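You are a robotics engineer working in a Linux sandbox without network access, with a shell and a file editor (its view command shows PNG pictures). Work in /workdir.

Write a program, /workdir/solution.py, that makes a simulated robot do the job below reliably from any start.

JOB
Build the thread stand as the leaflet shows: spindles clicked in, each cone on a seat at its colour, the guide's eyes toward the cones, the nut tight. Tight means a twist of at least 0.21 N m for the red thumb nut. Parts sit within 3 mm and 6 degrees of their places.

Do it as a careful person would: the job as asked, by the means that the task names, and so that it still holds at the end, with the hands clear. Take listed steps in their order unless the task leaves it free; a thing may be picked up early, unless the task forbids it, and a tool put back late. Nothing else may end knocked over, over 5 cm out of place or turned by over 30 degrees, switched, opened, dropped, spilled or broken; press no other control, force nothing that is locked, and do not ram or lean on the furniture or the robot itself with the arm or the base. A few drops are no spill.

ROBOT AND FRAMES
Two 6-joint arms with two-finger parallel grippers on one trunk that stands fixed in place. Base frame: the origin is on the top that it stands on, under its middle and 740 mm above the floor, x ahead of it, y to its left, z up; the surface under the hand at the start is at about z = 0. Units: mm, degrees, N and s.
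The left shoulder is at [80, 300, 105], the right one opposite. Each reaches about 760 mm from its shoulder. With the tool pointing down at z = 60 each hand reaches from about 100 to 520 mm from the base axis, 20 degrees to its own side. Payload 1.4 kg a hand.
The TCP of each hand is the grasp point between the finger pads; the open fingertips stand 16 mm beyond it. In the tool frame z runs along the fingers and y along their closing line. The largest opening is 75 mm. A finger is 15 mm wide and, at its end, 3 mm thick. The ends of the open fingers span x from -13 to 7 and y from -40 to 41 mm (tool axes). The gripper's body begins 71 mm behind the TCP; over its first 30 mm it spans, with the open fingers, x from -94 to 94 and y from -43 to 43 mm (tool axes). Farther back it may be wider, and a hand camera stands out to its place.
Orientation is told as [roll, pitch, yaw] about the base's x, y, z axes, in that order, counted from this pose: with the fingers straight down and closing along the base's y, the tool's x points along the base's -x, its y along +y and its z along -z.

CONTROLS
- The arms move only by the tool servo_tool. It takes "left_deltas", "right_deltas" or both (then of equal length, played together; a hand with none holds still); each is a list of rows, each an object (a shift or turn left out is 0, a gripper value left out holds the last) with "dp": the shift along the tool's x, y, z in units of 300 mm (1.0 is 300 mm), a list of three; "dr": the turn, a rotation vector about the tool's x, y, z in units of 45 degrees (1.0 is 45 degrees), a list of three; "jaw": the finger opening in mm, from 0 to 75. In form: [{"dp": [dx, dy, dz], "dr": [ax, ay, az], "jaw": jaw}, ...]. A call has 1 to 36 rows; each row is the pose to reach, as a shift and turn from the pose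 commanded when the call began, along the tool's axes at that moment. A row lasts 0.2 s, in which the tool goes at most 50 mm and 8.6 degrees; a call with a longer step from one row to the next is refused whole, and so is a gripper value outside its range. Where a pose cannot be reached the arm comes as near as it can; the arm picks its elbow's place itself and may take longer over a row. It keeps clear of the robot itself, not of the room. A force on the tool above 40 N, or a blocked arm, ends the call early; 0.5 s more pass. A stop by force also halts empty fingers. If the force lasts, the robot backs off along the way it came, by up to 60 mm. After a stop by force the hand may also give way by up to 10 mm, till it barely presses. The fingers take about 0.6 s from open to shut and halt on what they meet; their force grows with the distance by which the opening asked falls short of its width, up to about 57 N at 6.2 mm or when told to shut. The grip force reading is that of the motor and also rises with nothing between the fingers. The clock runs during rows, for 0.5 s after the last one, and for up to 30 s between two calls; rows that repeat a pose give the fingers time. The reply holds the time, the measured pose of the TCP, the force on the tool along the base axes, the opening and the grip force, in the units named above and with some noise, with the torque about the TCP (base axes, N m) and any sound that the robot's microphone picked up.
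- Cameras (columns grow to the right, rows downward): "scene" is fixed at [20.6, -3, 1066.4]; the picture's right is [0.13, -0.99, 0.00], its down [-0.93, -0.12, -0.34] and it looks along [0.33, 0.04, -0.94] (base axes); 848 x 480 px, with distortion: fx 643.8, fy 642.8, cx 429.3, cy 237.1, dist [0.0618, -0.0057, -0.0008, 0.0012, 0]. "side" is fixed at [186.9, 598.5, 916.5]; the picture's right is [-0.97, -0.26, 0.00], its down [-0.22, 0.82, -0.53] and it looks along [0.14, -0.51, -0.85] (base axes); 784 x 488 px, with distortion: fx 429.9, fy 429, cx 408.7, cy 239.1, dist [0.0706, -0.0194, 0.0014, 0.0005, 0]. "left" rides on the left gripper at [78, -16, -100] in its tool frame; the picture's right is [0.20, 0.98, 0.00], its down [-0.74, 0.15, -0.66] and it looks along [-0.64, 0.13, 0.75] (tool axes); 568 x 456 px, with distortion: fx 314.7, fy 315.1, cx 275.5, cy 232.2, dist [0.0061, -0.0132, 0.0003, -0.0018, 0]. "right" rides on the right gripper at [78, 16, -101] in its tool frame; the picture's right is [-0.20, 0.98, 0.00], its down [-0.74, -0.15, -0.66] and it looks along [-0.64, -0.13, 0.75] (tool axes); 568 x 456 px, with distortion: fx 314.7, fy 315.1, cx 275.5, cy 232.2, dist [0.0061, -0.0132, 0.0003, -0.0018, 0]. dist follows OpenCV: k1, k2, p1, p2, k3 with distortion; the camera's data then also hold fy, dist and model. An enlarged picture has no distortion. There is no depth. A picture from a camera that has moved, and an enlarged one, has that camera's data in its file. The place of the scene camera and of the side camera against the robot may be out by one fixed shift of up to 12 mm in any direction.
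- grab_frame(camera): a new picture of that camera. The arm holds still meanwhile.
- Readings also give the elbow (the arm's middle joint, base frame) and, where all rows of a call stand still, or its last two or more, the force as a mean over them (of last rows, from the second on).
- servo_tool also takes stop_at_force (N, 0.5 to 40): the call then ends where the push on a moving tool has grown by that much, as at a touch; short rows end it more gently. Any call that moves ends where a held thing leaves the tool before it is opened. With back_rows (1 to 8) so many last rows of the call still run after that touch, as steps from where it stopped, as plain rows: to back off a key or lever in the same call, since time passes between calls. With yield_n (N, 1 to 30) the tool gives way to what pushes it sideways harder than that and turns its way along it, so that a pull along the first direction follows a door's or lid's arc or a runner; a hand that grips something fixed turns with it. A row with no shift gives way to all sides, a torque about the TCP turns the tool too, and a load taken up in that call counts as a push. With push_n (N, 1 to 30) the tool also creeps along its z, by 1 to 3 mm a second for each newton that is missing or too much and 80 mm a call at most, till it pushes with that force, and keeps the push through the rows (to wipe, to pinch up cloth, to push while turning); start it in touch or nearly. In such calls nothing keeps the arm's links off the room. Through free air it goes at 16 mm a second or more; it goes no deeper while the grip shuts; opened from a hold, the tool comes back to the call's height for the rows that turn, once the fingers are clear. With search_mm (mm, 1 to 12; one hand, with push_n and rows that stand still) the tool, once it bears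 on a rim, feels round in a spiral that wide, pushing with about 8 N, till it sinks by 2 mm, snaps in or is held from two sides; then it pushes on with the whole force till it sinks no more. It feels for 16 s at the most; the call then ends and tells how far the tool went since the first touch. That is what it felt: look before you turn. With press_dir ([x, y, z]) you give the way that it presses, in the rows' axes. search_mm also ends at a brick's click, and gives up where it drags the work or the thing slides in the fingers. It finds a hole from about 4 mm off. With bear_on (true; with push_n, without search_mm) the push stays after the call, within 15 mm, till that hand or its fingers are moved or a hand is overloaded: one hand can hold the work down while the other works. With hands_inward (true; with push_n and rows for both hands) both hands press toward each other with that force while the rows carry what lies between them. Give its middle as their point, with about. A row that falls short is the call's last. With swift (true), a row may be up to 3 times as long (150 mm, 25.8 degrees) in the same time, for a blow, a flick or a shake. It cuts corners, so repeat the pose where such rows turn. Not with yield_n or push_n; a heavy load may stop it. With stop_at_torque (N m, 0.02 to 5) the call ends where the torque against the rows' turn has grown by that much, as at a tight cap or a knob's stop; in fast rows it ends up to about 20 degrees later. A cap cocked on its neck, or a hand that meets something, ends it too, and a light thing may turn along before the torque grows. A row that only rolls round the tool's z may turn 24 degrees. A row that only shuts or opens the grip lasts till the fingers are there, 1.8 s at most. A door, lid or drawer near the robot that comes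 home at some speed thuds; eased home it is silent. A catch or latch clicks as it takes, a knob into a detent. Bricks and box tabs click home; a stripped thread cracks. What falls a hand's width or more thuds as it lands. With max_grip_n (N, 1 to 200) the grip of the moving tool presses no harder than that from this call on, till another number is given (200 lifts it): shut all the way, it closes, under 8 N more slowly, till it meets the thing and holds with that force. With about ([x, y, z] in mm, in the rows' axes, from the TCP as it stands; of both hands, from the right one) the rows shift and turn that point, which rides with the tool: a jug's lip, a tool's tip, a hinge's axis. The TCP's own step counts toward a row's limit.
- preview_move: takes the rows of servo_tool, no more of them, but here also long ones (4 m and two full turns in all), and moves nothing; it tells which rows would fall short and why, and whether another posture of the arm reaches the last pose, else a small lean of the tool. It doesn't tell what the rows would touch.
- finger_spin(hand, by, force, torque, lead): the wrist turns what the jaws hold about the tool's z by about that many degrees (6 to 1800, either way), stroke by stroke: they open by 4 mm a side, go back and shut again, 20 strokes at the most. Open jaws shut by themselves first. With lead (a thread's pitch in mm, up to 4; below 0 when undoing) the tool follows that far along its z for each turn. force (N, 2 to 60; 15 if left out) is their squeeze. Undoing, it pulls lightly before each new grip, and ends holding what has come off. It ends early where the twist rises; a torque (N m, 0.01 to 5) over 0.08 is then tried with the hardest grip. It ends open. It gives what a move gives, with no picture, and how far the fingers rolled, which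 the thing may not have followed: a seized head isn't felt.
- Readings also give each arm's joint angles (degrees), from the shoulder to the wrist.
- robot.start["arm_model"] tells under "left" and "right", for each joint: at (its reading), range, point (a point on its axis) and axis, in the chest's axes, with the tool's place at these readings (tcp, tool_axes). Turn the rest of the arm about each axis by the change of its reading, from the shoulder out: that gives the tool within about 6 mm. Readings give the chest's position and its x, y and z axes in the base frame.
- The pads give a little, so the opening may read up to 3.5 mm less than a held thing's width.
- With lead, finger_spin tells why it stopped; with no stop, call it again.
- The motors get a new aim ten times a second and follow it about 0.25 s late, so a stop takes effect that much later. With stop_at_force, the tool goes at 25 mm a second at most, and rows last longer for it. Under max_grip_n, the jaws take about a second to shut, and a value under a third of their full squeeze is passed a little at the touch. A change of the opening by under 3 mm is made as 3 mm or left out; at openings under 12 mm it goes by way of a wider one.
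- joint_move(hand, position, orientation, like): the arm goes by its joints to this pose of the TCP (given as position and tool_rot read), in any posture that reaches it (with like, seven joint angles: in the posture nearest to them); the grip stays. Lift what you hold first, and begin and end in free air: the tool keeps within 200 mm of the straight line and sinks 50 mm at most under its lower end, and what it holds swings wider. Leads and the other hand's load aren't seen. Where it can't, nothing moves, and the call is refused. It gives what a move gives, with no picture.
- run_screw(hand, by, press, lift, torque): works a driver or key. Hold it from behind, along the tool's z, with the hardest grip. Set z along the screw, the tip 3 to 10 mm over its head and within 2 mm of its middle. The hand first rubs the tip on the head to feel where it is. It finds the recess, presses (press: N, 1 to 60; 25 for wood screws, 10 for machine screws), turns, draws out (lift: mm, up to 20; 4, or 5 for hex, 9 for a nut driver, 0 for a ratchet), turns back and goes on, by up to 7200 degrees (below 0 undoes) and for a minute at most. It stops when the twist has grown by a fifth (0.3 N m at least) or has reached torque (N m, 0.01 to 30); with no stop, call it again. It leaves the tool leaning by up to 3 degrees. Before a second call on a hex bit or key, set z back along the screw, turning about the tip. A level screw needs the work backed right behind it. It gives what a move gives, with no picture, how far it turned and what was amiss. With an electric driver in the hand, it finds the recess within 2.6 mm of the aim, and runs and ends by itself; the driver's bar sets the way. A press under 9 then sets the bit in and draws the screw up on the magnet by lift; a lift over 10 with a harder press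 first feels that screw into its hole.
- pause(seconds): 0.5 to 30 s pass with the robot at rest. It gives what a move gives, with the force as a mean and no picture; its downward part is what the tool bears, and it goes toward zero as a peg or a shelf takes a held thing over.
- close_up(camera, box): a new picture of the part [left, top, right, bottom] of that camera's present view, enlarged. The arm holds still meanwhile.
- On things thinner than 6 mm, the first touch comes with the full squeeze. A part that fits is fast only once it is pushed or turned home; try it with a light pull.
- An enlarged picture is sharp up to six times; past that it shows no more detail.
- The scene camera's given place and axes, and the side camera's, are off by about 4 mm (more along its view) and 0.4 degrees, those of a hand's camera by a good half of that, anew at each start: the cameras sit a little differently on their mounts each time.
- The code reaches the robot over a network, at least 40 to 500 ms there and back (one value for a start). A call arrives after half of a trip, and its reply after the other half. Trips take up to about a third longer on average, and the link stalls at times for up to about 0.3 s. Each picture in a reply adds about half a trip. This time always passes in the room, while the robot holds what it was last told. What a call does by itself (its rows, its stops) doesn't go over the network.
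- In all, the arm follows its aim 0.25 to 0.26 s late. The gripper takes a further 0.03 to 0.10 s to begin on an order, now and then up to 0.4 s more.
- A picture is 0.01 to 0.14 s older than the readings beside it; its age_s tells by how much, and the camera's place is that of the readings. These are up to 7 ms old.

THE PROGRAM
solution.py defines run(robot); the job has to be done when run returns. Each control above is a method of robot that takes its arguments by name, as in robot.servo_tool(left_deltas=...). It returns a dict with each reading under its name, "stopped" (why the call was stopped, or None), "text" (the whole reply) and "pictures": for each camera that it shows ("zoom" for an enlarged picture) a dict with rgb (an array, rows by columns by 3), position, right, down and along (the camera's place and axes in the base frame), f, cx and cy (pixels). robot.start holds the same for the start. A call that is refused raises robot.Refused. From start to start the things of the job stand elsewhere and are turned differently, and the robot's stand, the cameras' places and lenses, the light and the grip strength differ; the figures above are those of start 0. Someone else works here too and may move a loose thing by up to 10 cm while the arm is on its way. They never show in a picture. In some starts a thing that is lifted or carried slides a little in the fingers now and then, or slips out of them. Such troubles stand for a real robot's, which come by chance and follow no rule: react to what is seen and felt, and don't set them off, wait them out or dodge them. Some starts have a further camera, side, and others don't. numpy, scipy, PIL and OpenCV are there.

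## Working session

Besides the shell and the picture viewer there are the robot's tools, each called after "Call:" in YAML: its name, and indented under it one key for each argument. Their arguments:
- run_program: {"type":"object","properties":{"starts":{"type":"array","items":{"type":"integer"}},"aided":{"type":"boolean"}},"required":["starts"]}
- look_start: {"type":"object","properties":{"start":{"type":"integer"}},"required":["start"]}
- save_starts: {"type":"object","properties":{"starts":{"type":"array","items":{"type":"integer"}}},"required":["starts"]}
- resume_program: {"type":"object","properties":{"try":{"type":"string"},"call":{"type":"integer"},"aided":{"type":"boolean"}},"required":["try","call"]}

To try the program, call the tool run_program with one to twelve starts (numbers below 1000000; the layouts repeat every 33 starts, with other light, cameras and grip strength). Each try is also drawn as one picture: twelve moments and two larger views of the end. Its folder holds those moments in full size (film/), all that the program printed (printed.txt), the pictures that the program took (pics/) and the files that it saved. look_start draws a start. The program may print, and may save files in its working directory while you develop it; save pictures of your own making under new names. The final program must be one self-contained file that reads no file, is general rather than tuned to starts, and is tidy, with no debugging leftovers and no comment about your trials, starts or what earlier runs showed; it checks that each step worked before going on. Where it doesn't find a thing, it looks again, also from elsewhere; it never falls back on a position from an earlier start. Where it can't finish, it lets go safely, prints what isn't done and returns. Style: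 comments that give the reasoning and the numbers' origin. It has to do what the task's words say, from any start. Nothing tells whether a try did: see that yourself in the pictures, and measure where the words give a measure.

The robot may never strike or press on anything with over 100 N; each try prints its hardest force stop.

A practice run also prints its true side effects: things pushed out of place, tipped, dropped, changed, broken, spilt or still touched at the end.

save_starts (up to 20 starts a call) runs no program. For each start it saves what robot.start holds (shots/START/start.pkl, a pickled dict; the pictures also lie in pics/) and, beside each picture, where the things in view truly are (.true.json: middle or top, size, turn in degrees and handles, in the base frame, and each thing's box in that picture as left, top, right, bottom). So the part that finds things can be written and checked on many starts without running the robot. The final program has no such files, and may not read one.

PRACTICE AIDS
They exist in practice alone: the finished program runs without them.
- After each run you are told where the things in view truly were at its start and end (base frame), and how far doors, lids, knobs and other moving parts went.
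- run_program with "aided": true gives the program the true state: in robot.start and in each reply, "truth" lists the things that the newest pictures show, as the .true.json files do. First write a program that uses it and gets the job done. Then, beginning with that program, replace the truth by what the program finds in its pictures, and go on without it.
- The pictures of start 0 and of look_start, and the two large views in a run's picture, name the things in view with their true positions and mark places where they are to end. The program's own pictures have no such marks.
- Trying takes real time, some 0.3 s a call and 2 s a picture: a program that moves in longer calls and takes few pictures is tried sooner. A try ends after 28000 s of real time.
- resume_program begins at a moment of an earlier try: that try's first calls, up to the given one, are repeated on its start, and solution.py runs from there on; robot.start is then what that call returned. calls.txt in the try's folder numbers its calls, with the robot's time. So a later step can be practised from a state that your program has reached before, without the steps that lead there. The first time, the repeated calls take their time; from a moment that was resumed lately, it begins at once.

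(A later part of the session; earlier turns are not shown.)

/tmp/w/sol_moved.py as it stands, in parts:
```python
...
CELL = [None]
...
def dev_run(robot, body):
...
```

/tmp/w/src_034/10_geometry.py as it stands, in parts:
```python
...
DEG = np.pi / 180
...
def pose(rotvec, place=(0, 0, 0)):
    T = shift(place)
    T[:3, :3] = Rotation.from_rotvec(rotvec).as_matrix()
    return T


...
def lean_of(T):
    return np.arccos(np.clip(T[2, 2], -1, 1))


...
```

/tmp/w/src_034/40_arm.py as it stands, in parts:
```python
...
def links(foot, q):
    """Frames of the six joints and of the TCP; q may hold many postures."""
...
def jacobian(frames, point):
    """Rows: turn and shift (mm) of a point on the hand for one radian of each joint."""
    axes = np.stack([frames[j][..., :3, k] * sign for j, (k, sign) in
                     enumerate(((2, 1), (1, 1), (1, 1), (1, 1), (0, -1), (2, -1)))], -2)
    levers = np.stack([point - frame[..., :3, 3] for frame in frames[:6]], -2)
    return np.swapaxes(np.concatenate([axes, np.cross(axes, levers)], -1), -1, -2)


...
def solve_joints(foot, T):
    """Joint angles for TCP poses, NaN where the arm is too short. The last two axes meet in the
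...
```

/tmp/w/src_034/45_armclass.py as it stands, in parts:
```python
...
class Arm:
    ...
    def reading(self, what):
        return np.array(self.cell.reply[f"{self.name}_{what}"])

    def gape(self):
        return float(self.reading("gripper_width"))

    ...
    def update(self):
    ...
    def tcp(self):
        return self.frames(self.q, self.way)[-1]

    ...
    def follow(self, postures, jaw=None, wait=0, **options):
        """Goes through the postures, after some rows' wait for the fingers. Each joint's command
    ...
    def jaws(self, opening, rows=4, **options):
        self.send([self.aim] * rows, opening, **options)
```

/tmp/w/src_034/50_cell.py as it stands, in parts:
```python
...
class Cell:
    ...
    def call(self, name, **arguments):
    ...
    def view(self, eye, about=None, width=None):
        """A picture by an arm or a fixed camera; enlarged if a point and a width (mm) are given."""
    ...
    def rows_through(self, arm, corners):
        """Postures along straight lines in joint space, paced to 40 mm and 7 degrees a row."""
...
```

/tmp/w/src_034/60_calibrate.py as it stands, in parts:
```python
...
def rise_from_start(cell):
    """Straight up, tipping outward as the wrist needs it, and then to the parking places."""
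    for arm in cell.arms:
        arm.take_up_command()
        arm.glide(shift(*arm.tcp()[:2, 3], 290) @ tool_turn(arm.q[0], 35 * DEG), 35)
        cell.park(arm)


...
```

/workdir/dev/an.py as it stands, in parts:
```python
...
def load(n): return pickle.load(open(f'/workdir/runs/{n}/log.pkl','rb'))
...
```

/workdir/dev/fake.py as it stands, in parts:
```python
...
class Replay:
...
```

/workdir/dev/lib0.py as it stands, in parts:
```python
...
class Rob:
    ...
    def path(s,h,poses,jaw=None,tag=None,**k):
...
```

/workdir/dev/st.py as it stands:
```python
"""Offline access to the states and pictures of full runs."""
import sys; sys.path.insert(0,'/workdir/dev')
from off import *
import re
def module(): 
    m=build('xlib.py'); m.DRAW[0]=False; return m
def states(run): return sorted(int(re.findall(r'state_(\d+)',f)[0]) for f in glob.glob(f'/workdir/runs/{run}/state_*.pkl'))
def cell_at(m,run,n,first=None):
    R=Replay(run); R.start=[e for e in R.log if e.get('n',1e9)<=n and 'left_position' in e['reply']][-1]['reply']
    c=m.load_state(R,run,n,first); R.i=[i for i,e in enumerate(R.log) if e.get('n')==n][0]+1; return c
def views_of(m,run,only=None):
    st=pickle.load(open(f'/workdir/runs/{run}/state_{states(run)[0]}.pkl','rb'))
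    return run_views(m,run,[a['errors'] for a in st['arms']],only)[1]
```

```bash
cd /workdir; cat > /tmp/w/a4.py <<'EOF'
import sys; sys.path.insert(0,'/workdir/dev')
from st import *
m=module()
for run in sys.argv[1:]:
    R=Replay(run); c=m.Cell(R); out=[]
    for e in R.log:
        if 'refused' in e: continue
        if 'left_position' in e['reply']:
            c.reply=e['reply']; [a.update() for a in c.arms]
            for a in c.arms:
                if a.name+'_deltas' in e['args'] and len(e['args'][a.name+'_deltas'])>6:
                    f=m.links(a.foot,a.q); J=m.jacobian(f,f[-1][:3,3])
                    tau=a.reading('wrist_torque')@J[:3]+a.reading('contact_force')@J[3:]/1000
                    out.append((e['n'],a.name,tau,a.reading('contact_force'),a.gape(),f[-1][:3,3],float(a.reading('gripper_force'))))
    T=np.array([o[2] for o in out if o[6]<5]); print(run,'median',np.median(abs(T),0),'p95',np.percentile(abs(T),95,axis=0))
    for o in out:
        if o[6]<5 and (abs(o[2])/(2,2.5,2,0.6,0.35,0.2)).max()>1: print('  ',o[0],o[1],o[2].round(2),o[3],o[4],o[5].round(0))
EOF
python3 /tmp/w/a4.py 034_start55 034_start75 034_start54 034_start45 034_start50 034_start113 033_start39 033_start90 | cut -c1-200 | head -70; sed -n 120,217p src/20_shapes.py
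```

```text
034_start55 median [0.27 0.36 0.95 0.55 0.13 0.1 ] p95 [0.97 1.21 2.3  1.76 0.36 0.33]
   9 left [-0.24 -0.03  1.1   0.93 -0.16  0.14] [-3.3  3.7 -1.8] 75.0 [275. -28. 233.]
   12 left [-0.08 -0.69 -1.56 -0.84  0.07  0.08] [ 1.1 -2.3  3. ] 75.0 [245. -35. 217.]
   15 left [-0.97  0.97  1.86  1.5   0.01 -0.29] [-5.1  2.3 -4.3] 75.0 [354. -34. 253.]
   17 left [-0.03 -0.71 -1.91 -1.45 -0.08  0.29] [ 2.9 -4.7  3.9] 75.0 [275. -57. 234.]
   19 left [-0.59 -0.51 -1.65 -1.34  0.21 -0.05] [4.5 0.1 5. ] 75.0 [335. 450. 314.]
   24 right [ 0.01 -0.47 -0.98 -0.62 -0.51  0.75] [-3.9  2.8  2. ] 75.0 [ 221. -233.  213.]
   30 right [ 0.18  1.17  2.08  1.32 -0.16  0.03] [-1.3  1.8 -6.2] 75.0 [ 264. -501.  335.]
   35 left [ 0.33  0.82  1.16  0.91 -0.12  0.12] [ 0.   2.9 -2.3] 75.0 [ 175. -182.  222.]
   37 left [ 0.36 -0.43 -0.92 -0.86 -0.    0.  ] [ 2.  -3.1  2.1] 75.0 [ 218. -114.  215.]
   39 left [-0.14 -0.65 -0.87 -0.64  0.19  0.03] [ 1.1 -2.4  1.9] 75.0 [ 315. -106.  166.]
   41 left [-0.19 -0.98 -1.6  -1.18 -0.12  0.17] [ 1.5 -4.4  2.9] 75.0 [ 255. -114.  161.]
   47 right [ 0.18 -0.42 -1.33 -0.8  -0.23  0.11] [2.5 1.6 2.6] 75.0 [ 301. -214.  166.]
   49 right [-0.51  0.42  1.16  0.74  0.21 -0.05] [-1.1 -2.9 -2.4] 75.0 [ 282. -106.  188.]
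   56 right [-0.45  0.4   1.77  1.22 -0.02  0.08] [-3.9 -1.6 -4.7] 75.0 [ 320. -320.  262.]
   57 right [-0.11 -0.91 -1.5  -0.94  0.12 -0.07] [ 0.7 -1.4  4.8] 75.0 [ 253. -531.  355.]
   64 left [ 0.37  0.39  1.06  0.24 -0.68  0.13] [ 0.9  2.9 -3.5] 75.0 [179. 165. 209.]
   66 left [-0.29  0.23  1.07  0.66  0.41  0.02] [-1.  -2.6 -2.6] 75.0 [216. 371. 177.]
   68 left [ 0.47  0.57  1.35  0.89 -0.18  0.19] [-3.   1.7 -2.9] 75.0 [393. 286. 207.]
   76 right [-1.01 -0.28 -1.28 -0.67 -0.23  0.15] [ 0.3 -4.3  2.9] 75.0 [ 319. -535.  247.]
   84 right [-0.15  0.59  1.36  0.76  0.51 -0.2 ] [-2.2 -2.6 -3.4] 75.0 [298. -88. 216.]
   86 right [-0.72 -0.26 -1.34 -0.82 -0.03  0.22] [3.8 0.8 3.2] 75.0 [216. -90. 221.]
   90 right [ 0.22  0.69  1.34  0.92 -0.18  0.04] [-0.7  1.8 -4.3] 75.0 [ 250. -530.  353.]
   95 right [-0.07 -0.9  -1.68 -1.23  0.08 -0.22] [ 4.7 -1.4  2.1] 26.9 [ 490. -409.  101.]
   99 left [-0.6   0.61  1.28  1.12  0.14 -0.26] [-3.9  0.5 -2. ] 75.0 [520.  67. 232.]
   139 right [-0.38  2.28  3.04  2.12  0.11  0.08] [-9.6  2.7 -8.7] 25.5 [ 494. -456.  187.]
   144 right [ 0.04  1.86  2.43  1.74 -0.1   0.08] [-8.7  3.2 -7.7] 42.6 [ 516. -466.  187.]
   147 right [-0.45 -0.7  -1.92 -1.53  0.11  0.12] [ 4.3 -2.   5.3] 74.5 [ 392. -346.  303.]
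   153 right [ 0.55  0.68  1.15  0.61  0.1  -0.11] [ 0.   1.8 -3.2] 74.5 [ 378. -403.  351.]
   168 right [ 0.32  0.57  1.16  0.85 -0.21  0.02] [-0.4  1.9 -3.6] 74.5 [ 251. -531.  354.]
   169 right [0.11 0.67 1.51 1.08 0.04 0.06] [-3.   1.8 -4.1] 74.5 [ 368. -437.  271.]
   177 right [-0.97 -3.96 -2.66 -0.6   0.22 -0.15] [-1.7 -1.7  9.1] 26.6 [ 594. -362.  105.]
   188 right [ 0.18  0.09 -1.36 -0.96  0.14  0.16] [ 5.9 -0.5 -0.1] 26.9 [ 539. -366.  105.]
   193 right [ 0.67  0.28  0.91  0.46  0.19 -0.2 ] [-0.6  2.6 -2.4] 75.0 [ 349. -508.  264.]
   197 right [-0.04  0.13  0.96  0.74  0.11 -0.17] [-3.8  1.8 -1.6] 75.0 [ 452. -502.  239.]
   203 right [-0.37 -0.04 -0.81 -0.3  -0.13  0.21] [ 0.8 -1.7  2.5] 75.0 [ 292. -390.  270.]
   205 right [-0.49  0.27  1.3   1.17  0.19 -0.  ] [-3.4  1.4 -4.2] 75.0 [ 250. -530.  353.]
   208 right [-1.61  1.06  2.09  1.78  0.3  -0.37] [-5.6 -4.5 -3.4] 75.0 [ 577. -179.  208.]
   223 left [ 0.45  0.21  0.81  0.55 -0.5   0.09] [ 0.1  2.8 -2. ] 75.0 [202. 132. 269.]
   225 left [-0.14  0.67  1.78  0.9  -0.09  0.19] [-2.5 -1.7 -4.7] 75.0 [274. 407. 203.]
   236 left [-0.46 -0.22 -0.4  -0.07  0.47 -0.07] [2.  0.5 1.4] 75.0 [110. 529. 213.]
   239 left [ 0.28  0.62  1.07  0.65 -0.09  0.  ] [-1.6 -0.4 -3.6] 75.0 [250. 522. 326.]
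   240 right [ 0.59 -0.4  -1.28 -0.92 -0.19  0.15] [2.8 2.2 2.4] 75.0 [ 369. -269.  205.]
   242 right [ 0.23 -0.22 -0.89 -0.6  -0.26  0.11] [2.2 0.4 2.7] 75.0 [ 330. -372.  341.]
   246 right [ 0.   -0.3  -1.48 -1.05 -0.29  0.3 ] [ 1.8 -3.1  3.9] 75.0 [ 184. -542.  274.]
   250 right [-0.58 -0.27 -1.02 -0.62  0.2   0.08] [ 1.7 -2.   2.5] 75.0 [ 281. -217.  237.]
   256 right [-0.13  2.25  3.18  2.85  0.   -0.45] [-11.2   0.   -7.3] 75.0 [ 610. -312.  210.]
   258 right [-0.04 -1.29 -2.08 -1.73 -0.03  0.29] [ 5.5 -1.8  4.9] 75.0 [ 558. -457.  293.]
   260 right [-0.18 -0.32 -1.11 -0.91 -0.02  0.06] [ 1.1 -2.8  2.2] 75.0 [ 263. -598.  263.]
   266 right [ 0.15  0.91  1.99  1.48 -0.18  0.12] [-1.6  2.8 -6.3] 75.0 [ 250. -530.  354.]
   269 right [ 0.03  0.43  1.59  1.48  0.05 -0.28] [-5.5  2.1 -2.1] 75.0 [ 505. -470.  189.]
   280 left [-0.52 -0.21  0.59  0.77  0.15 -0.17] [-3.5 -0.1 -0.6] 75.0 [501. 146. 255.]
   281 left [-0.03  0.    0.82  0.85  0.05 -0.23] [-2.3  3.1 -0.6] 75.0 [ 367. -152.  204.]
   309 right [-1.71  1.18  2.8   2.07  0.23 -0.45] [-9.   0.4 -3.8] 25.8 [ 489. -514.  168.]
   313 right [ 0.06 -0.79 -1.89 -1.74  0.11  0.27] [ 6.3 -1.4  3.6] 75.0 [ 521. -410.  229.]
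   315 right [-0.06 -0.22 -1.44 -1.22 -0.19  0.27] [ 3.9 -1.6  4.1] 75.0 [ 359. -414.  325.]
   317 right [-0.   -0.36 -1.19 -0.63 -0.35  0.28] [ 1.9 -0.3  4. ] 75.0 [ 288. -381.  321.]
   325 right [ 0.31  0.82  1.99  1.61 -0.14 -0.27] [-6.   3.  -3.1] 75.0 [ 578. -505.  230.]
   327 right [ 0.52  1.12  2.34  2.39 -0.07 -0.4 ] [-8.2  4.5 -4.9] 75.0 [ 547. -498.  239.]
   329 right [-1.04 -0.85 -2.56 -2.21  0.21  0.41] [ 8.  -4.2  4. ] 75.0 [ 537. -420.  210.]
   331 right [ 0.4  -0.4  -0.96 -0.76 -0.21  0.06] [ 2.1 -0.4  2.9] 75.0 [ 248. -531.  352.]
   334 right [-2.18  1.43  2.49  1.8   0.3  -0.33] [-7.7 -0.9 -4.7] 75.0 [ 520. -535.  221.]
   351 left [-0.47  0.38  1.29  0.68 -0.08  0.13] [-0.1 -3.  -3.3] 75.0 [237. 507. 220.]
   366 right [-0.06 -0.41 -1.4  -1.11  0.05  0.26] [ 3.9 -0.3  2.3] 75.0 [ 382. -327.  194.]
   370 right [-0.37 -0.48 -1.29 -0.79 -0.2   0.18] [ 1. -2.  4.] 75.0 [ 298. -472.  342.]
   374 right [ 0.33 -0.26 -1.12 -0.82 -0.29  0.18] [ 2.2 -2.   2.7] 75.0 [ 191. -575.  286.]
   376 right [ 0.04  0.33  1.15  0.75  0.09 -0.17] [-1.   2.8 -2.3] 75.0 [ 164. -583.  187.]
   384 right [-0.23  1.08  2.61  1.87  0.21 -0.35] [-6.   0.6 -5.3] 75.0 [ 503. -382.  308.]
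   386 right [ 0.38 -0.66 -1.95 -1.4  -0.35  0.24] [ 5.1 -0.4  3.6] 75.0 [ 372. -402.  199.]
   388 right [ 0.71 -0.29 -0.67 -0.23 -0.72  0.01] [-3.6  2.8  2.1] 75.0 [ 168. -165.  274.]
HOLES = [(72.0 * k, -22.0) for k in range(-2, 3)]
SOCKET, SOCKET_TOP = (0.0, 40.0), 40.0


def base_shape():
    z = PLATE_TOP
    creases = [line((-182, 60, z), (182, 60, z), (0, 1, 0), BRIGHT, 6),
               line((-182, -60, z), (-182, 60, z), (-1, 0, 0), BRIGHT, 6),
               line((182, -60, z), (182, 60, z), (1, 0, 0), BRIGHT, 6),
               rectangle(7.5, 7.5, SOCKET_TOP, DARK, SOCKET),
               rectangle(16, 16, SOCKET_TOP, ANY, SOCKET, 5)]
    for x, y in HOLES:
        creases += [ring(5.2, z, DARK, (x, y)),
                    line((x - 16, -52, z), (x + 16, -52, z), (0, 1, 0), DARK, 4),
                    line((x - 16, -59, z), (x - 16, -52, z), (-1, 0, 0), DARK),
                    line((x + 16, -59, z), (x + 16, -52, z), (1, 0, 0), DARK)]
    creases += [line((x - 20, -60, z), (x + 20, -60, z), (0, -1, 0), BRIGHT, 6)
                for x in (-108, -36, 36, 108)]
    return Shape([box((-182, 182), (-60, 60), (0, z)), box((-16, 16), (24, 56), (z, SOCKET_TOP))],
                 creases)


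def mast_shape():
    tenon = [(4.6, SHOULDER), (4.6, 174.8), (3.35, 176)]
    solids = [box((-7, 7), (-7, 7), (0, SHOULDER)),
              Solid([(i * half, j * half, z) for half, z in tenon for i in (-1, 1) for j in (-1, 1)]),
              drum((3, 176), (3, 191.5), (1.9, MAST_TOP))]
    creases = [uprights(7, 7, 0, SHOULDER, step=5), rectangle(7, 7, 0, step=1.5),
               rectangle(7, 7, SHOULDER, step=1.5), uprights(4.6, 4.6, SHOULDER, 174.8, step=2),
               *(rectangle(half, half, z, step=2) for half, z in tenon[1:]), ring(1.9, MAST_TOP)]
    return Shape(solids, creases, [(3, 177, 3, 191, ANY)])


def bar_shape():
    solids = [box((-155, 155), (-10, 10), (0, 11.6))]
    creases = [rectangle(155, 9.9, 0.2, step=5), rectangle(155, 9.9, 11.6, step=5),
               uprights(155, 9.9, 0, 12), rectangle(5.05, 5.05, 11.6, step=1.5)]
    for x, _ in HOLES:
        solids.append(box((x - 5, x + 5), (-35, -25), (7, 8)))
        creases += [ring(5.4, 8.5, BRIGHT, (x, -30)),
                    *(line((x + 0.55 * side, -11, 8.5), (x + 0.55 * side, -24, 8.5), (side, 0, 0), BRIGHT)
                      for side in (-1, 1))]
    return Shape(solids, creases)


def leaflet_shape():
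    """A card of 420 x 300 mm that leans back by 30 degrees, with its prop behind it."""
    foot, top = np.array([0, 0, 6]), np.array([0, 150, 266])
    ends = np.array([(-210, 0, 0), (210, 0, 0)])
    solid = Solid([end + corner for end in ends for corner in ((0, 0, 0), foot, top, (0, 165, 0))])
    return Shape([solid], [line(*(ends + foot), (0, -1, -2), BRIGHT, 8), line(*(ends + top), top, ANY, 8),
                           *(line(end + foot, end + top, unit(end), ANY, 8) for end in ends)])


SHOULDER, MAST_TOP = 165.0, 193.0
BASE, MAST, BAR = base_shape(), mast_shape(), bar_shape()
PIN = 11.5
SPINDLE = Shape([drum((5, 1.2), (5, 93.5), (2.5, 96)), drum((8.9, PIN), (8.9, 14), (8.4, 14.6))],
                [ring(5, 1.2), ring(8.9, PIN), ring(8.4, 14.6), ring(5, 93.5), ring(2.5, 96)],
                [(4.95, 16, 4.95, 92, ANY), (4.95, 2, 4.95, 11, ANY)])
SEAT = Shape([drum((27, 0), (27, 4)), drum((13, 4), (11.75, 28), (8.5, 34))],
             [ring(27, 0), ring(27, 4), ring(8.5, 34), ring(5.5, 34, DARK)], [(13, 6, 11.75, 28, ANY)])
CONE = Shape([drum((25.4, 0), (25, 6)), drum((24.4, 6), (19, 88)), drum((12.5, 88), (11.5, 100))],
             [ring(25.4, 0), ring(24.4, 6), ring(19, 88), ring(12.5, 88), ring(11.5, 100), ring(8.9, 100, DARK)],
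             [(24.3, 8, 19.15, 86, ANY), (12.4, 89, 11.6, 99, ANY)])
NUT = Shape([drum((9, 0), (9, 4)), drum((15.15, 4), (15.15, 16))],
            [ring(9, 0, RED), ring(15.15, 4, RED), ring(15.15, 16), ring(3.35, 16)], [(9, 0, 9, 4, RED)])
RACK = Shape([box((-130, 130), (-21, 21), (0, 20.5))],
             [rectangle(130, 21, 20.5, step=6), rectangle(130, 21, 0, step=6)])
REST = Shape([box((-115, 115), (-20, 20), (0, 8))], [rectangle(115, 20, 0, step=6)])
LEAFLET = leaflet_shape()


def finger_solids(side, opening):
    """Three slices of a finger; each row is z, its outer edges along x, and its thickness."""
    rows = [(15, -7, 6.5, 3), (-12, -32, 8, 9), (-38, -64, 9, 21), (-50, -100, 10, 30), (-72, -100, 10, 35)]
    cuts = [[(x, side * (opening / 2 + y), z) for x in xs for y in (0, thickness)]
            for z, *xs, thickness in rows]
    return [Solid(cuts[0] + cuts[1]), Solid(cuts[1] + cuts[2]), Solid(cuts[2] + cuts[3] + cuts[4])]


@functools.lru_cache(None)
def hand_shape(opening):
    """The gripper in the tool frame, as the other hand's camera shows it."""
    motor = Solid(drum((29, -88), (29, -200)).corners - (44, 0, 0))
    return Shape([*finger_solids(-1, opening), *finger_solids(1, opening), motor,
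                  box((-100, 10), (-45, 45), (-90, -71)), box((-95, -70), (-30, 30), (-110, -90))])


# The camera's case and its bracket, in the camera's frame, then the arm's links in their frames.
CAMERA_CASE = Shape([box((-22, 22), (-13, 13), (-26, -1))])
BRACKET = Shape([box((-20, 76), (-22, 22), (-126, -110))])
LINKS = [Shape([drum((55, 0), (55, 150))]), Shape([box((-40, 40), (-48, 48), (-40, 300))]),
         Shape([box((-40, 275), (-40, 40), (-35, 95))]), Shape([box((-38, 38), (-45, 45), (-105, 35))])]
# The robot keeps a hand out of these boxes round an arm's foot, its column and its upper link, as
# preview_move tells.
KEEP_OUT = [Shape([box((-36, 36), (-104, 104), (0, 70))]), Shape([box((-55, 55), (-34, 34), (0, 142))]),
            Shape([box((-41, 41), (-27, 27), (-35, 290))])]Traceback (most recent call last):
  File "/tmp/w/a4.py", line 17, in <module>
    if o[6]<5 and (abs(o[2])/(2,2.5,2,0.6,0.35,0.2)).max()>1: print('  ',o[0],o[1],o[2].round(2),o[3],o[4],o[5].round(0))
                                                              ~~~~~^^^^^^^^^^^^^^^^^^^^^^^^^^^^^^^^^^^^^^^^^^^^^^^^^^^^^^
BrokenPipeError: [Errno 32] Broken pipe
```

```bash
cd /workdir; cat > /tmp/w/a5.py <<'EOF'
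import sys; sys.path.insert(0,'/workdir/dev')
from st import *
from scipy.spatial.transform import Rotation
m=module()
run='034_start55'
st=pickle.load(open(f'/workdir/runs/{run}/state_90.pkl','rb'))
R=Replay(run); c=m.Cell(R)
for a,s in zip(c.arms,st['arms']): a.errors=s['errors']
cmd={}
for e in R.log:
    if 'refused' in e: continue
    if 'left_position' in e['reply']:
        c.reply=e['reply']; [a.update() for a in c.arms]
    for a in c.arms:
        if e['name']=='joint_move' and e['args']['hand']==a.name:
            cmd[a]=m.pose(Rotation.from_euler('xyz',e['args']['orientation'],degrees=True).as_rotvec(),e['args']['position'])@m.TOOL_DOWN
        rows=e['args'].get(a.name+'_deltas')
        if rows and a in cmd:
            cmd[a]=cmd[a]@m.pose(np.array(rows[-1]['dr'])*45*m.DEG,np.array(rows[-1]['dp'])*300)
            if e['n'] in (91,93,95,139,141,144,309) :
                print(e['n'],'aim',(m.solve_joints(a.foot,cmd[a])/m.DEG).round(1),'q',(a.q/m.DEG).round(1),'tilt',round(m.lean_of(a.tcp()@m.TOOL_DOWN)/m.DEG,1),a.tcp()[:3,3].round(0))
EOF
python3 /tmp/w/a5.py; cat src/65_planning.py | sed -n 1,140p
```

```text
91 aim [-12.9  34.4  47.2  85.9  -6.4 -59. ] q [-13.1  33.8  46.9  78.9  -6.  -58.4] tilt 15.0 [ 490. -429.  167.]
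93 aim [-12.4  32.9  56.2  80.2  -6.6 -59. ] q [-12.7  33.7  55.8  79.5  -6.4 -58.9] tilt 9.3 [ 462. -418.  128.]
95 aim [-11.3  32.1  67.1  67.9  -5.4 -57.5] q [-11.6  32.9  67.   67.9  -5.8 -58.1] tilt 9.3 [ 470. -412.   84.]
139 aim [-18.5  37.5  39.7  85.4   1.3  -5. ] q [-18.7  36.3  42.4  77.5   1.6  -4.9] tilt 16.0 [ 480. -459.  168.]
141 aim [-19.1  39.1  47.9  76.3   1.3  -5. ] q [-19.1  38.2  48.5  75.8   1.5  -4.9] tilt 9.5 [ 471. -456.  127.]
144 aim [-19.1  41.3  36.   86.1   1.3  -5. ] q [-19.   40.   37.2  75.7   1.5  -4.9] tilt 19.1 [ 503. -468.  165.]
309 aim [-14.6  27.6  70.7  56.2  50.7  67.2] q [-14.3  27.1  70.8  56.2  50.2  67.1] tilt 50.1 [ 473. -517.  141.]


# ----------------------------------------------------------------------------------------------
# Planning. A grip is the tool's pose in the part's frame, and a stance is an arm with a grip at
# one place. Costs weigh strain, closeness and risk: about 2 is easy.
# ----------------------------------------------------------------------------------------------
Kind = collections.namedtuple("Kind", "grips turns force")
Move = collections.namedtuple("Move", "arm grip meeting")
Plan = collections.namedtuple("Plan", "cost moves")
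NO_PLAN = Plan(np.inf, [])
GAPE = 17  # the fingers open this much wider than the part
AWKWARD = 9  # above this cost it is worth changing the grip on the way


class Grip:
    """A grip's cost, pose and width. roll is how the part will move as the fingers shut, and
    fallen tells a grip that is meant for a part that has fallen over."""

    def __init__(self, cost, pose, width, roll=KEYED[0], fallen=False):
        self.cost, self.pose, self.width, self.roll, self.fallen = cost, pose, width, roll, fallen

    def turned(self, spin):
        return Grip(self.cost, spin @ self.pose, self.width, self.roll)


def upright_grip(height, tilt, pad=0.0):
    """The part's axis passes between the pads at this height, pad mm beyond the TCP."""
    return shift(0, 0, height) @ tool_turn(0, tilt * DEG) @ shift(0, 0, -pad)


def tip_grip(tilt, height=0.0):
    """For low parts: the fingertips' lowest corner stays at least 2 mm above the underside."""
    return upright_grip(max(height, 2 + 6 * np.cos(tilt * DEG) + 6.5 * abs(np.sin(tilt * DEG))), tilt, 9)


def resting(shape, tilt):
    """The shape's pose on the table when it is tipped by so many degrees about its y axis."""
    T = turn(1, tilt * DEG)
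    return shift(-UP * apply(T, shape.corners)[:, 2].min()) @ T


# How each part can come to rest on the table, as tilts that follow from its outline.
RESTS = {BASE: (0,), SEAT: (0, 122), NUT: (0, 180, 90), CONE: (0, 94.2), SPINDLE: (92.8,), MAST: (90,), BAR: (0,)}


def fallen_grips(shape, heights, width):
    """Grips from above, at heights along the axis of a part that has fallen over."""
    rests = [resting(shape, tilt) for tilt in RESTS[shape] if tilt]
    return [Grip(1 + abs(t - 10) / 25, inv(rest) @ shift(x, 0, 0) @ flip @ tip_grip(t, z), width, fallen=True)
            for rest in rests for x, _, z in apply(rest, np.outer(heights, UP))
            for t in (10, 30, -15, -32) for flip in END_FOR_END]


def bar_grips(places, sides, width, depth, leans=(0,)):
    """At places between the eyes, from the sides at these angles. At the end of its reach a hand
    may lean across the bar; shutting then rolls the bar up onto an edge."""
    grips = []
    for t, x, side, flip, lean in itertools.product((10, 25, -15, 35, 41), places, sides, END_FOR_END, leans):
        frame = shift(x, 0, 5.8) @ turn(0, side * DEG)
        roll = shift(UP * (width + GAPE) / 2 * abs(np.sin(lean * DEG))) @ turn(0, lean * DEG)
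        grips.append(Grip(abs(t - 10) / 30 + abs(x) / 60 + abs(lean) / 5,
                          frame @ flip @ shift(0, 0, -depth / 2) @ tip_grip(t), width, frame @ roll @ inv(frame)))
    return grips


# The wrist cannot point the tool straight down above z = 180, so tall work needs a tilt. At 10
# degrees the wrist lies over the TCP, which suits a hard push; at 45 the camera would meet the bar.
# A low grip on a spindle leaves its top to the other hand. The mast is taken as low as the
# gripper's body allows, so that the camera sees its foot. Cones and seats are hollow, so they get
# a light grip.
KINDS = {
    SPINDLE: Kind([Grip(abs(t - 10) / 15, upright_grip(78, t), 10) for t in (10, 20, 0, 30, 40, 50, 60)]
                  + [Grip(5, upright_grip(38, t), 10) for t in (35, 50, 65)]
                  + fallen_grips(SPINDLE, (35, 65, 85), 10), ROUND, 60),
    SEAT: Kind([Grip(abs(t - 10) / 25, upright_grip(20, t, 6), 25) for t in (10, 20, 0, 30, 40, -15, -30, 55, -42)]
               + fallen_grips(SEAT, (2,), 54), ROUND, 25),
    CONE: Kind([Grip(abs(t - 25) / 30, upright_grip(72, t, 4), 40) for t in (25, 15, 35, 45, 0, 55, -15, -30)]
               + fallen_grips(CONE, (30,), 45) + fallen_grips(CONE, (66,), 41), ROUND, 18),
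    MAST: Kind([Grip(abs(t - 20) / 20, upright_grip(max(MAST_TOP - 67 / np.cos(t * DEG), 100), t, 5), 14)
                for t in (20, 10, 30, 40, 0, 50, 60)] + fallen_grips(MAST, (55, 105), 14), SQUARE, 60),
    BAR: Kind(bar_grips((-20, 20), (0, 180), 20, 12, (0, -10, 10, -15, 15))
              + bar_grips((-108, -34, 34, 108), (90, -90), 12, 20), KEYED, 60),
    NUT: Kind([Grip(abs(t - 20) / 40, shift(0, 0, 2) @ tip_grip(t), 30) for t in (26, 32, 38, 43, 10, 0, -15, -30)]
              + fallen_grips(NUT, (10,), 30), ROUND, 40),
}


def strain(q, least=3):
    """A straight wrist is the most exact, and postures near a limit leave no room to correct."""
    slack = joint_room(q).min(-1)
    return np.where(slack > least, ((q[..., 4] / 0.7) ** 2 + (q[..., 5] / 1.8) ** 2).mean(-1)
                    + np.maximum(10 - slack, 0) / 7, np.inf)


def stance(cell, arm, width, tools, rise, around, press=0):
    """Of several tool poses, the one that is best to come to, to press down from with so many N,
    and to rise from by so many mm: its cost and its index."""
    q = arm.joints_for(np.stack([tools @ shift(0, 0, -40), tools @ shift(0, 0, -20), tools,
                                 shift(UP * rise / 2) @ tools, shift(UP * rise) @ tools], 1))
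    lowest = apply(tools, hand_shape(width + GAPE).corners)[..., 2].min(1)
    # A grip that has been made is a little off the planned one, so it gets some grace.
    grace = 2 * bool(arm.held)
    costs = np.where(lowest > 0.5 - grace, strain(q, 3 - grace), np.inf) + cell.random.uniform(0, cell.whim, len(tools))
    best = (np.inf, None)
    for k in np.argsort(costs):
        if costs[k] >= best[0]:
            break
        gaps = [*cell.room(arm, q[k, :3], width + GAPE, around), *cell.room(arm, q[k, 3:], width, around)]
        if press:
            gaps += list(arm.own_room(arm.bear(tools[k], tools[k, :3, 3], -press * UP)[None], width))
        cost = costs[k] + (max(15 - min(gaps), 0) / 6) ** 2
        if min(gaps) > 2.5 - cell.whim and cost < best[0]:
            best = (cost, k)
    return best


def stances(cell, part, T, rise, around, choices=None, taking=False):
    """For each arm and grip that can have the part at T: the cost, and how the grip is turned
    about the part's axis. Choices are pairs of an arm and a grip."""
    kind, found = KINDS[part.shape], {}
    if choices is None:
        fallen = lean_of(T) > 45 * DEG and part.shape is not BAR
        choices = itertools.product(cell.arms, [grip for grip in kind.grips if grip.fallen == fallen])
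    for arm, grip in choices:
        tools = T @ kind.turns @ (grip.roll @ grip.pose if taking else grip.pose)
        cost, k = stance(cell, arm, grip.width, tools, rise, around, 30 * (part.shape is SPINDLE and not taking))
        if cost < np.inf:
            found[arm, grip] = (cost + grip.cost / 2, kind.turns[k])
    return found


def present_grip(arm):
    """The grip as it truly is. It costs more with each attempt that has failed."""
    return Grip(4 * arm.cell.whim, inv(arm.in_hand), round(arm.hold) + 1)


def outset(cell, part, around):
    """The stances from which the part's way can begin."""
    for arm in cell.arms:
        if arm.held is part:
```

```bash
cd /workdir; cat > /tmp/w/a6.py <<'EOF'
import sys; sys.path.insert(0,'/workdir/dev')
from st import *
from scipy.spatial.transform import Rotation
m=module()
np.set_printoptions(precision=1,suppress=True,linewidth=200)
for run in sys.argv[1:]:
    R=Replay(run); c=m.Cell(R); cmd={}; hi=[]; bad=[]
    for e in R.log:
        if 'refused' in e: continue
        if 'left_position' in e['reply']:
            c.reply=e['reply']; [a.update() for a in c.arms]
        for a in c.arms:
            if e['name']=='joint_move' and e['args']['hand']==a.name:
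                cmd[a]=m.pose(Rotation.from_euler('xyz',e['args']['orientation'],degrees=True).as_rotvec(),e['args']['position'])@m.TOOL_DOWN
            rows=e['args'].get(a.name+'_deltas')
            if rows and a in cmd:
                cmd[a]=cmd[a]@m.pose(np.array(rows[-1]['dr'])*45*m.DEG,np.array(rows[-1]['dp'])*300)
                aim=m.solve_joints(a.foot,cmd[a])/m.DEG; q=a.q/m.DEG
                if len(rows)>6 and np.allclose(rows[-1]['dp'],rows[-2]['dp']) and (float(a.reading('gripper_force'))<5 or len(rows)>12):
                    if aim[3]>81: hi.append((a.name[0],round(aim[3],1),round(q[3],1)))
                    if np.abs(aim-q).max()>2.2: bad.append(f"{e['n']} {a.name} aim {aim} d {q-aim} F {a.reading('contact_force')}")
    print(run,len(hi),'high J4:',' '.join(f'{n}{a:.0f}>{b:.0f}' for n,a,b in sorted(hi,key=lambda h:-h[1])[:14]))
    for b in bad[:7]: print('   ',b)
EOF
python3 /tmp/w/a6.py 034_start55 034_start75 034_start54 034_start45 034_start50 034_start113 033_start39 033_start90 | cut -c1-200 | head -60
```

```text
034_start55 59 high J4: r86>76 r86>79 r85>78 l82>82 r82>82 l82>82 r82>82 r82>82 r82>82 l82>82 l82>82 l82>82 r82>82 l82>82
    24 right aim [  62.1  -50.4  125.7   79.8   25.9 -112.3] d [-0.1  0.6 -0.6  0.4 -0.2  9.3] F [-3.9  2.8  2. ]
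    91 right aim [-12.9  34.4  47.2  85.9  -6.4 -59. ] d [-0.2 -0.6 -0.2 -7.   0.4  0.6] F [ 0.1  0.1 -1.2]
    139 right aim [-18.5  37.5  39.7  85.4   1.3  -5. ] d [-0.3 -1.2  2.6 -7.9  0.3  0.1] F [-9.6  2.7 -8.7]
    144 right aim [-19.1  41.3  36.   86.1   1.3  -5. ] d [  0.1  -1.3   1.2 -10.4   0.3   0.2] F [-8.7  3.2 -7.7]
    177 right aim [-15.4  28.8 100.5  13.8 -15.3  89.8] d [-0.4 -3.9 -1.9 -4.1  0.6 -0.9] F [-1.7 -1.7  9.1]
    256 right aim [ -0.4  42.5  33.8  78.6  16.9 103.8] d [-0.2 -0.8  0.8 -4.6 -0.2 -0. ] F [-11.2   0.   -7.3]
    454 right aim [-97.7 -30.2 105.8  78.8 -46.1 110.4] d [ 0.2  0.5 -0.4  0.4  0.5 -3.3] F [-0.6 -0.4  2. ]
034_start75 22 high J4: r86>87 r85>85 r85>84 r85>84 r85>84 r85>84 r84>84 r84>84 r83>83 r83>82 r83>83 r82>82 r82>82 r82>81
    207 right aim [-21.   44.1  36.2  70.6   3.1 106.3] d [-0.1 -0.1 -2.5  1.9  0.3 -0.4] F [ 2.6 -0.9  4.3]
    803 right aim [27.3 11.6 75.5 75.9 26.  41.8] d [-10.1  -6.1   8.6 -10.7 -37.3 -67.3] F [-3.1 -1.1  0.1]
034_start54 45 high J4: r86>86 r86>86 r86>86 r86>86 r84>84 r83>82 r83>83 r83>83 r83>83 r83>83 r83>83 r83>83 l82>82 r82>82
    827 right aim [60.5 12.  72.2 80.5 19.3 47.3] d [ -7.7  -4.4   6.   -7.4 -33.5 -77.2] F [-0.6 -1.8  0.7]
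034_start45 20 high J4: r86>85 r85>84 l83>83 l83>82 l83>82 l83>82 l82>82 l82>82 l82>82 l82>82 l82>82 l82>82 l82>82 l82>82
    820 right aim [21.  -0.4 86.3 75.8 20.2 48.6] d [ -8.1  -4.5   5.1  -7.9 -30.2 -69.4] F [-1.1 -0.5  1.1]
034_start50 9 high J4: r86>83 r86>86 r85>83 r85>85 r83>82 r82>81 l82>82 l82>81 r82>82
    35 left aim [-38.4  54.1  26.3  77.2  55.  -13.8] d [-0.3  0.7 -2.4  1.2 -0.8 -0.5] F [-5.7  3.7 -2.3]
    89 right aim [-13.6  37.6  42.7  86.3   1.5  -0.3] d [-0.2 -0.4 -0.4 -3.   0.1  0.3] F [-7.9  2.4 -4.4]
    121 right aim [-19.3  41.4  39.8  85.4   0.7  -5.6] d [ 0.2 -0.5  0.1 -2.9  0.2  0.4] F [-6.6  2.6 -3.8]
    671 right aim [20.5  7.7 76.8 74.7 21.  46.6] d [ -5.5  -5.5   7.2 -10.6 -22.8 -53.8] F [0.1 0.2 0.4]
034_start113 13 high J4: r86>85 r86>85 l83>82 l83>82 l83>83 l83>82 l83>82 l83>83 l83>82 l83>82 r82>82 r82>82 r81>82
    658 right aim [ 40.7 -10.1 161.8 -58.6  36.  -85.3] d [-0.2 -0.1 -0.3 -3.  -1.8 -1.2] F [0.8 0.9 2.2]
    750 right aim [18.8 10.5 74.8 76.8 19.1 49.9] d [ -7.9  -3.5   4.5  -6.  -34.4 -78.6] F [-3.8 -0.3 -4.2]
033_start39 14 high J4: r86>86 r82>83 l82>81 l82>82 l82>82 r82>82 r82>82 r82>81 r82>81 r82>81 r82>82 r82>81 l82>81 r81>81
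    644 right aim [ 31.6  17.2  68.7  72.4  -6.7 -16.2] d [ 0.1 -1.8  0.1 -1.4  0.9  2.5] F [-2.2  0.9  1.2]
    693 right aim [42.  13.  74.7 69.  31.4 48.5] d [-0.4 -1.7  2.4 -1.9 -0.8 -1. ] F [-2.8 -2.9 -2.2]
    709 right aim [42.  12.8 75.3 68.6 31.4 48.5] d [-11.5 -10.   14.  -16.9 -39.9 -60.4] F [-1.1 -0.4 -0.9]
033_start90 15 high J4: r84>83 l82>82 r82>82 r82>82 r82>82 l82>82 l82>81 l82>81 l82>81 l82>81 l82>81 l82>81 r82>82 l81>81
    648 right aim [25.9 -3.8 90.1 78.5 20.1 48.8] d [-10.2  -3.    3.2  -4.3 -36.2 -85.2] F [-3.   0.  -0.3]
```

```bash
cd /workdir; cat dev/xlib.py | head -70; cat dev/x11.py; cat dev/build.py; python3 - <<'EOF'
import pickle
L=pickle.load(open('/workdir/runs/034_start55/log.pkl','rb'))
print(L['start']['arm_model']['right']['range'], list(L['start']['pictures']))
for e in L['log']:
    if e.get('n') in (90,91,138,139): print(e['n'],e['reply']['clock'],len(list(e['args'].values())[0]),[ (round(r['dp'][0]*300),round(r['dp'][1]*300),round(r['dp'][2]*300)) for r in list(e['args'].values())[0][-4:]])
EOF
```

```text
def from_truth(t):
    shape = {'thread stand base': BASE, 'grey cone seat': SEAT, 'square mast': MAST, 'thread guide bar': BAR, 'steel spindle': SPINDLE}.get(t['name'], CONE if 'cone' in t['name'] else NUT)
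    name = {BASE: 'base', SEAT: 'seat', MAST: 'mast', BAR: 'bar', SPINDLE: 'spindle', NUT: 'nut'}.get(shape, t['name'].split()[0] + ' cone')
    T = level(*t['centre'][:2], t['foot_top_z'][0], t['yaw'] * DEG)
    if shape is BAR: T = T @ shift(0, 12.7, 0)
    return Thing(name, shape, T)
def truth_world(truth, leaflet=(566, 83, -94.5), nut=None):
    things = [from_truth(t) for t in truth if 'spindle' not in t['name']]
    things.sort(key=lambda t: t.name != 'base')
    mast = [t for t in things if t.name == 'mast'][0]; x, y = mast.T[:2, 3]
    things += [Thing('spindle', SPINDLE, level(x, y + 42 * k, 9)) for k in range(5, 0, -1)]
    things.append(Thing('rack', RACK, level(x, y + 105, 0, -90 * DEG)))
    things.append(Thing('leaflet', LEAFLET, level(*leaflet[:2], 0, leaflet[2] * DEG)))
    if nut and not [t for t in things if t.name == 'nut']: things.append(Thing('nut', NUT, level(*nut)))
    return things
def save_state(cell, name):
    idx = lambda t: None if t is None else cell.things.index(t)
    st = dict(n=SPY.n, tables=cell.tables, colours=getattr(cell, 'colours', None), things=[(t.name, t.T, t.site and (idx(t.site.target), t.site.pose, t.site.depth)) for t in cell.things],
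              arms=[dict(errors=a.errors, aim=a.aim, way=a.way, mount=a.mount, in_hand=a.in_hand, hold=a.hold, held=idx(a.held)) for a in cell.arms])
    pickle.dump(st, open(f'state_{SPY.n}.pkl', 'wb')); say('STATE', name, f'clock {SPY.clock:.0f}')
def checkpoint(cell, name): save_state(cell, name)
def shape_named(n): return CONE if 'cone' in n else dict(base=BASE, seat=SEAT, mast=MAST, bar=BAR, spindle=SPINDLE, nut=NUT, rack=RACK, rest=REST, leaflet=LEAFLET)[n]
def load_state(robot, run, n, first=None):
    st = pickle.load(open(f'/workdir/runs/{run}/state_{n}.pkl', 'rb')); first = pickle.load(open(f'/workdir/runs/{first or run}/log.pkl', 'rb'))['start']
    now = robot.start; robot.start = first; cell = CELL[0] = Cell(robot); cell.reply = now; cell.unknown = []; robot.n = n
    cell.things = [Thing(n, shape_named(n), T) for n, T, _ in st['things']]; cell.tables = st['tables']; cell.colours = st['colours']
    for t, (_, _, s) in zip(cell.things, st['things']): t.site = s and Site(cell.things[s[0]], *s[1:])
    for a, s in zip(cell.arms, st['arms']):
        a.q = solve_joints(a.foot, a.read_pose()); h = s.pop('held'); a.__dict__.update(s); a.held = None if h is None else cell.things[h]
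    return cell
def named(cell, n): return [t for t in cell.things if t.name == n]
_run, _Cell, _ready = run, Cell, get_ready
def get_ready(cell):
    CELL[0] = cell; DRAW[0] = False
    cell.colours = ready(cell); DRAW[0] = type(cell.robot.r).__name__ != "Fake"; save_state(cell, 'ready'); return cell.colours
ready = _ready
def body(robot):
    try: _run(robot)
    finally: print('fitted', sum(bool(t.site) for t in CELL[0].things))
def run(robot): dev_run(robot, body)
import sys,glob
src=''.join(open(f).read() for f in sorted(glob.glob('/workdir/src/*.py')))
extra=''.join(open(f).read() for f in ['/workdir/dev/devtools.py']+sys.argv[1:])
open('/workdir/solution.py','w').write(src+extra)
[[-148.0, 173.0], [-88.0, 118.0], [0.0, 0.0], [2.0, 175.0], [-88.0, 88.0], [2.0, 178.0], [-118.0, 118.0]] ['scene', 'right', 'left', 'side']
90 220.2 13 [(-139, 54, -82), (-147, 56, -88), (-151, 58, -91), (-151, 58, -91)]
91 254.5 18 [(68, 244, 151), (75, 255, 154), (79, 260, 155), (79, 260, 155)]
138 327.7 12 [(143, 102, -160), (152, 103, -170), (156, 103, -174), (156, 103, -174)]
139 338.9 13 [(-174, 180, 13), (-180, 190, 21), (-183, 195, 25), (-183, 195, 25)]
```

```bash
cd /workdir; cat > dev/x17.py <<'EOF'
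def body(robot):
    cell = CELL[0] = Cell(robot); cell.unknown = []
    rise_from_start(cell)
    arm = cell.arms[1]
    def show(tag): print(tag, 'aim', (arm.aim / DEG).round(1), 'd', ((arm.q - arm.aim) / DEG).round(1), 'F', arm.reading('contact_force'), arm.reading('wrist_torque'))
    def go(q, tag):
        arm.follow(cell.rows_through(arm, [arm.q, np.array(q) * DEG]), 26); show(tag)
    go((-18.5, 20, 50, 70, 1.3, -5), 'high')
    go((-18.5, 37.5, 39.7, 85.4, 1.3, -5), 'there')
    cell.call('pause', seconds=2); show('paused')
    for name in ('scene', 'side'): cell.view(name)
    arm.jaws(26); show('again')
    for j4 in (80, 75, 70, 80, 85.4): go((-18.5, 37.5, 39.7, j4, 1.3, -5), 'j4')
    go((-18.5, 20, 50, 70, 1.3, -5), 'high')
    go((-45, 20, 50, 70, 1.3, -5), 'high')
    go((-45, 37.5, 39.7, 85.4, 1.3, -5), 'side')
    go((-45, 20, 50, 70, 1.3, -5), 'high')
    go((-45, 20, 50, 85.4, 1.3, -5), 'high')
def run(robot): dev_run(robot, body)
EOF
python3 dev/build.py dev/xlib.py dev/x17.py
```

```text
(no output)
```

Call:
run_program:
  starts: [55]

```text
start 55: the program ran to its end; ended at 45 s after 22 calls; force stops 0; side effects: none; picture: runs/035_start55/film.png
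truly, at the start (base frame, mm): thread stand base middle [247.0, -226.0, 20.0], turned 72.0 degrees; grey cone seat middle [229.0, -471.0, 17.0], turned -23.0 degrees; teal thread cone middle [160.0, 166.0, 50.0], turned -113.0 degrees; grey cone seat middle [317.0, -481.0, 17.0], turned 101.0 degrees; pink thread cone middle [416.0, 14.0, 50.0], turned 32.0 degrees; grey cone seat middle [168.0, -594.0, 17.0], turned -75.0 degrees; yellow thread cone middle [85.0, -74.0, 50.0], turned 134.0 degrees; grey cone seat middle [421.0, -335.0, 17.0], turned -10.0 degrees; purple thread cone middle [303.0, 54.0, 50.0], turned 95.0 degrees; grey cone seat middle [430.0, -581.0, 17.0], turned 11.0 degrees; black thread cone middle [257.0, 139.0, 50.0], turned 67.0 degrees; square mast middle [485.0, -615.0, 104.0], turned -90.0 degrees; thread guide bar middle [552.0, 78.0, 23.0], turned -83.0 degrees; steel spindle middle [485.0, -405.0, 57.0], turned 90.0 degrees; steel spindle middle [485.0, -447.0, 57.0], turned 90.0 degrees; steel spindle middle [485.0, -489.0, 57.0], turned 90.0 degrees
truly, at the end (base frame, mm): thread stand base middle [247.0, -226.0, 20.0], turned 72.0 degrees; grey cone seat middle [229.0, -471.0, 17.0], turned -23.0 degrees; teal thread cone middle [160.0, 166.0, 50.0], turned -113.0 degrees; grey cone seat middle [317.0, -481.0, 17.0], turned 101.0 degrees; pink thread cone middle [416.0, 14.0, 50.0], turned 32.0 degrees; grey cone seat middle [168.0, -594.0, 17.0], turned -75.0 degrees; yellow thread cone middle [85.0, -74.0, 50.0], turned 134.0 degrees; grey cone seat middle [421.0, -335.0, 17.0], turned -10.0 degrees; purple thread cone middle [303.0, 54.0, 50.0], turned 95.0 degrees; grey cone seat middle [430.0, -581.0, 17.0], turned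 11.0 degrees; black thread cone middle [257.0, 139.0, 50.0], turned 67.0 degrees; square mast middle [485.0, -615.0, 104.0], turned -90.0 degrees; thread guide bar middle [552.0, 78.0, 23.0], turned -83.0 degrees; steel spindle middle [485.0, -405.0, 57.0], turned 90.0 degrees; steel spindle middle [485.0, -447.0, 57.0], turned 90.0 degrees; steel spindle middle [485.0, -489.0, 57.0], turned 90.0 degrees
high aim [-18.3  20.5  49.5  69.6   1.6  -5.3] d [-0.2 -0.7  0.7  0.   0.1  0.3] F [-4.   1.7 -3.3] [ 0.05  0.   -0.04]
there aim [-18.3  38.   39.2  85.9   1.   -4.8] d [-0.4 -0.9  1.1 -8.9  0.1 -0.1] F [-11.8   3.9 -10.6] [-0.3  -0.85 -0.05]
paused aim [-18.3  38.   39.2  85.9   1.   -4.8] d [-0.3 -0.6  0.5 -9.   0.1 -0.1] F [-7.2  2.  -8.2] [-0.29 -0.89  0.01]
again aim [-18.3  38.   39.2  85.9   1.   -4.8] d [-0.3 -0.6  0.5 -9.   0.1 -0.1] F [-8.1  2.5 -7.3] [-0.28 -0.81 -0.01]
j4 aim [-18.3  38.1  39.2  80.4   1.6  -5.2] d [-0.1 -0.2  1.2 -3.8 -0.2  0.2] F [-1.2  0.9 -2.7] [-0.04 -0.3  -0.01]
j4 aim [-18.7  37.1  38.5  74.7   1.   -4.8] d [ 0.   0.5  0.2  0.4  0.2 -0.1] F [-3.5  1.7 -4.5] [-0.04  0.   -0.01]
j4 aim [-18.3  37.1  40.1  69.6   1.6  -5.2] d [-0.1  0.2  0.3  0.6 -0.2  0.2] F [-1.8  0.3 -1.8] [ 0.03  0.04 -0.01]
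j4 aim [-18.3  37.8  39.3  80.4   1.   -5.2] d [-0.1 -0.4  0.5 -4.   0.2  0.1] F [-6.3  2.3 -5.2] [-0.14 -0.35 -0.01]
j4 aim [-18.3  37.8  39.3  85.9   1.6  -4.8] d [-0.1  0.2 -0.4 -8.9 -0.1 -0.2] F [ 2.2 -0.8 -0.6] [-0.27 -0.81  0.  ]
high aim [-18.3  19.5  50.5  69.6   1.   -4.8] d [-0.   1.3 -1.7  1.1  0.3 -0.1] F [ 6.  -2.3  6.4] [0.04 0.11 0.03]
high aim [-45.2  18.8  51.2  69.    1.   -5.2] d [ 0.5  0.5  0.1  0.1  0.  -0.2] F [ 1.5 -1.7  2.2] [-0.01  0.    0.08]
side aim [-45.5  38.   39.2  85.9   1.6  -4.8] d [ 0.3 -1.6  1.9 -6.9  0.2 -0.2] F [-5.1  6.4 -6. ] [-0.46 -0.39  0.04]
high aim [-44.8  19.5  50.5  69.6   1.   -5.2] d [-0.1  1.2 -1.4  1.4 -0.1  0.1] F [ 2.8 -4.   3.8] [0.04 0.06 0.03]
high aim [-45.2  18.8  51.2  85.9   1.6  -4.8] d [-0.   0.3  0.4 -3.4 -0.  -0.3] F [ 3.2 -3.3  2.5] [-0.19 -0.21  0.  ]
calls 22 clock 44 real 27 cpu 0
```

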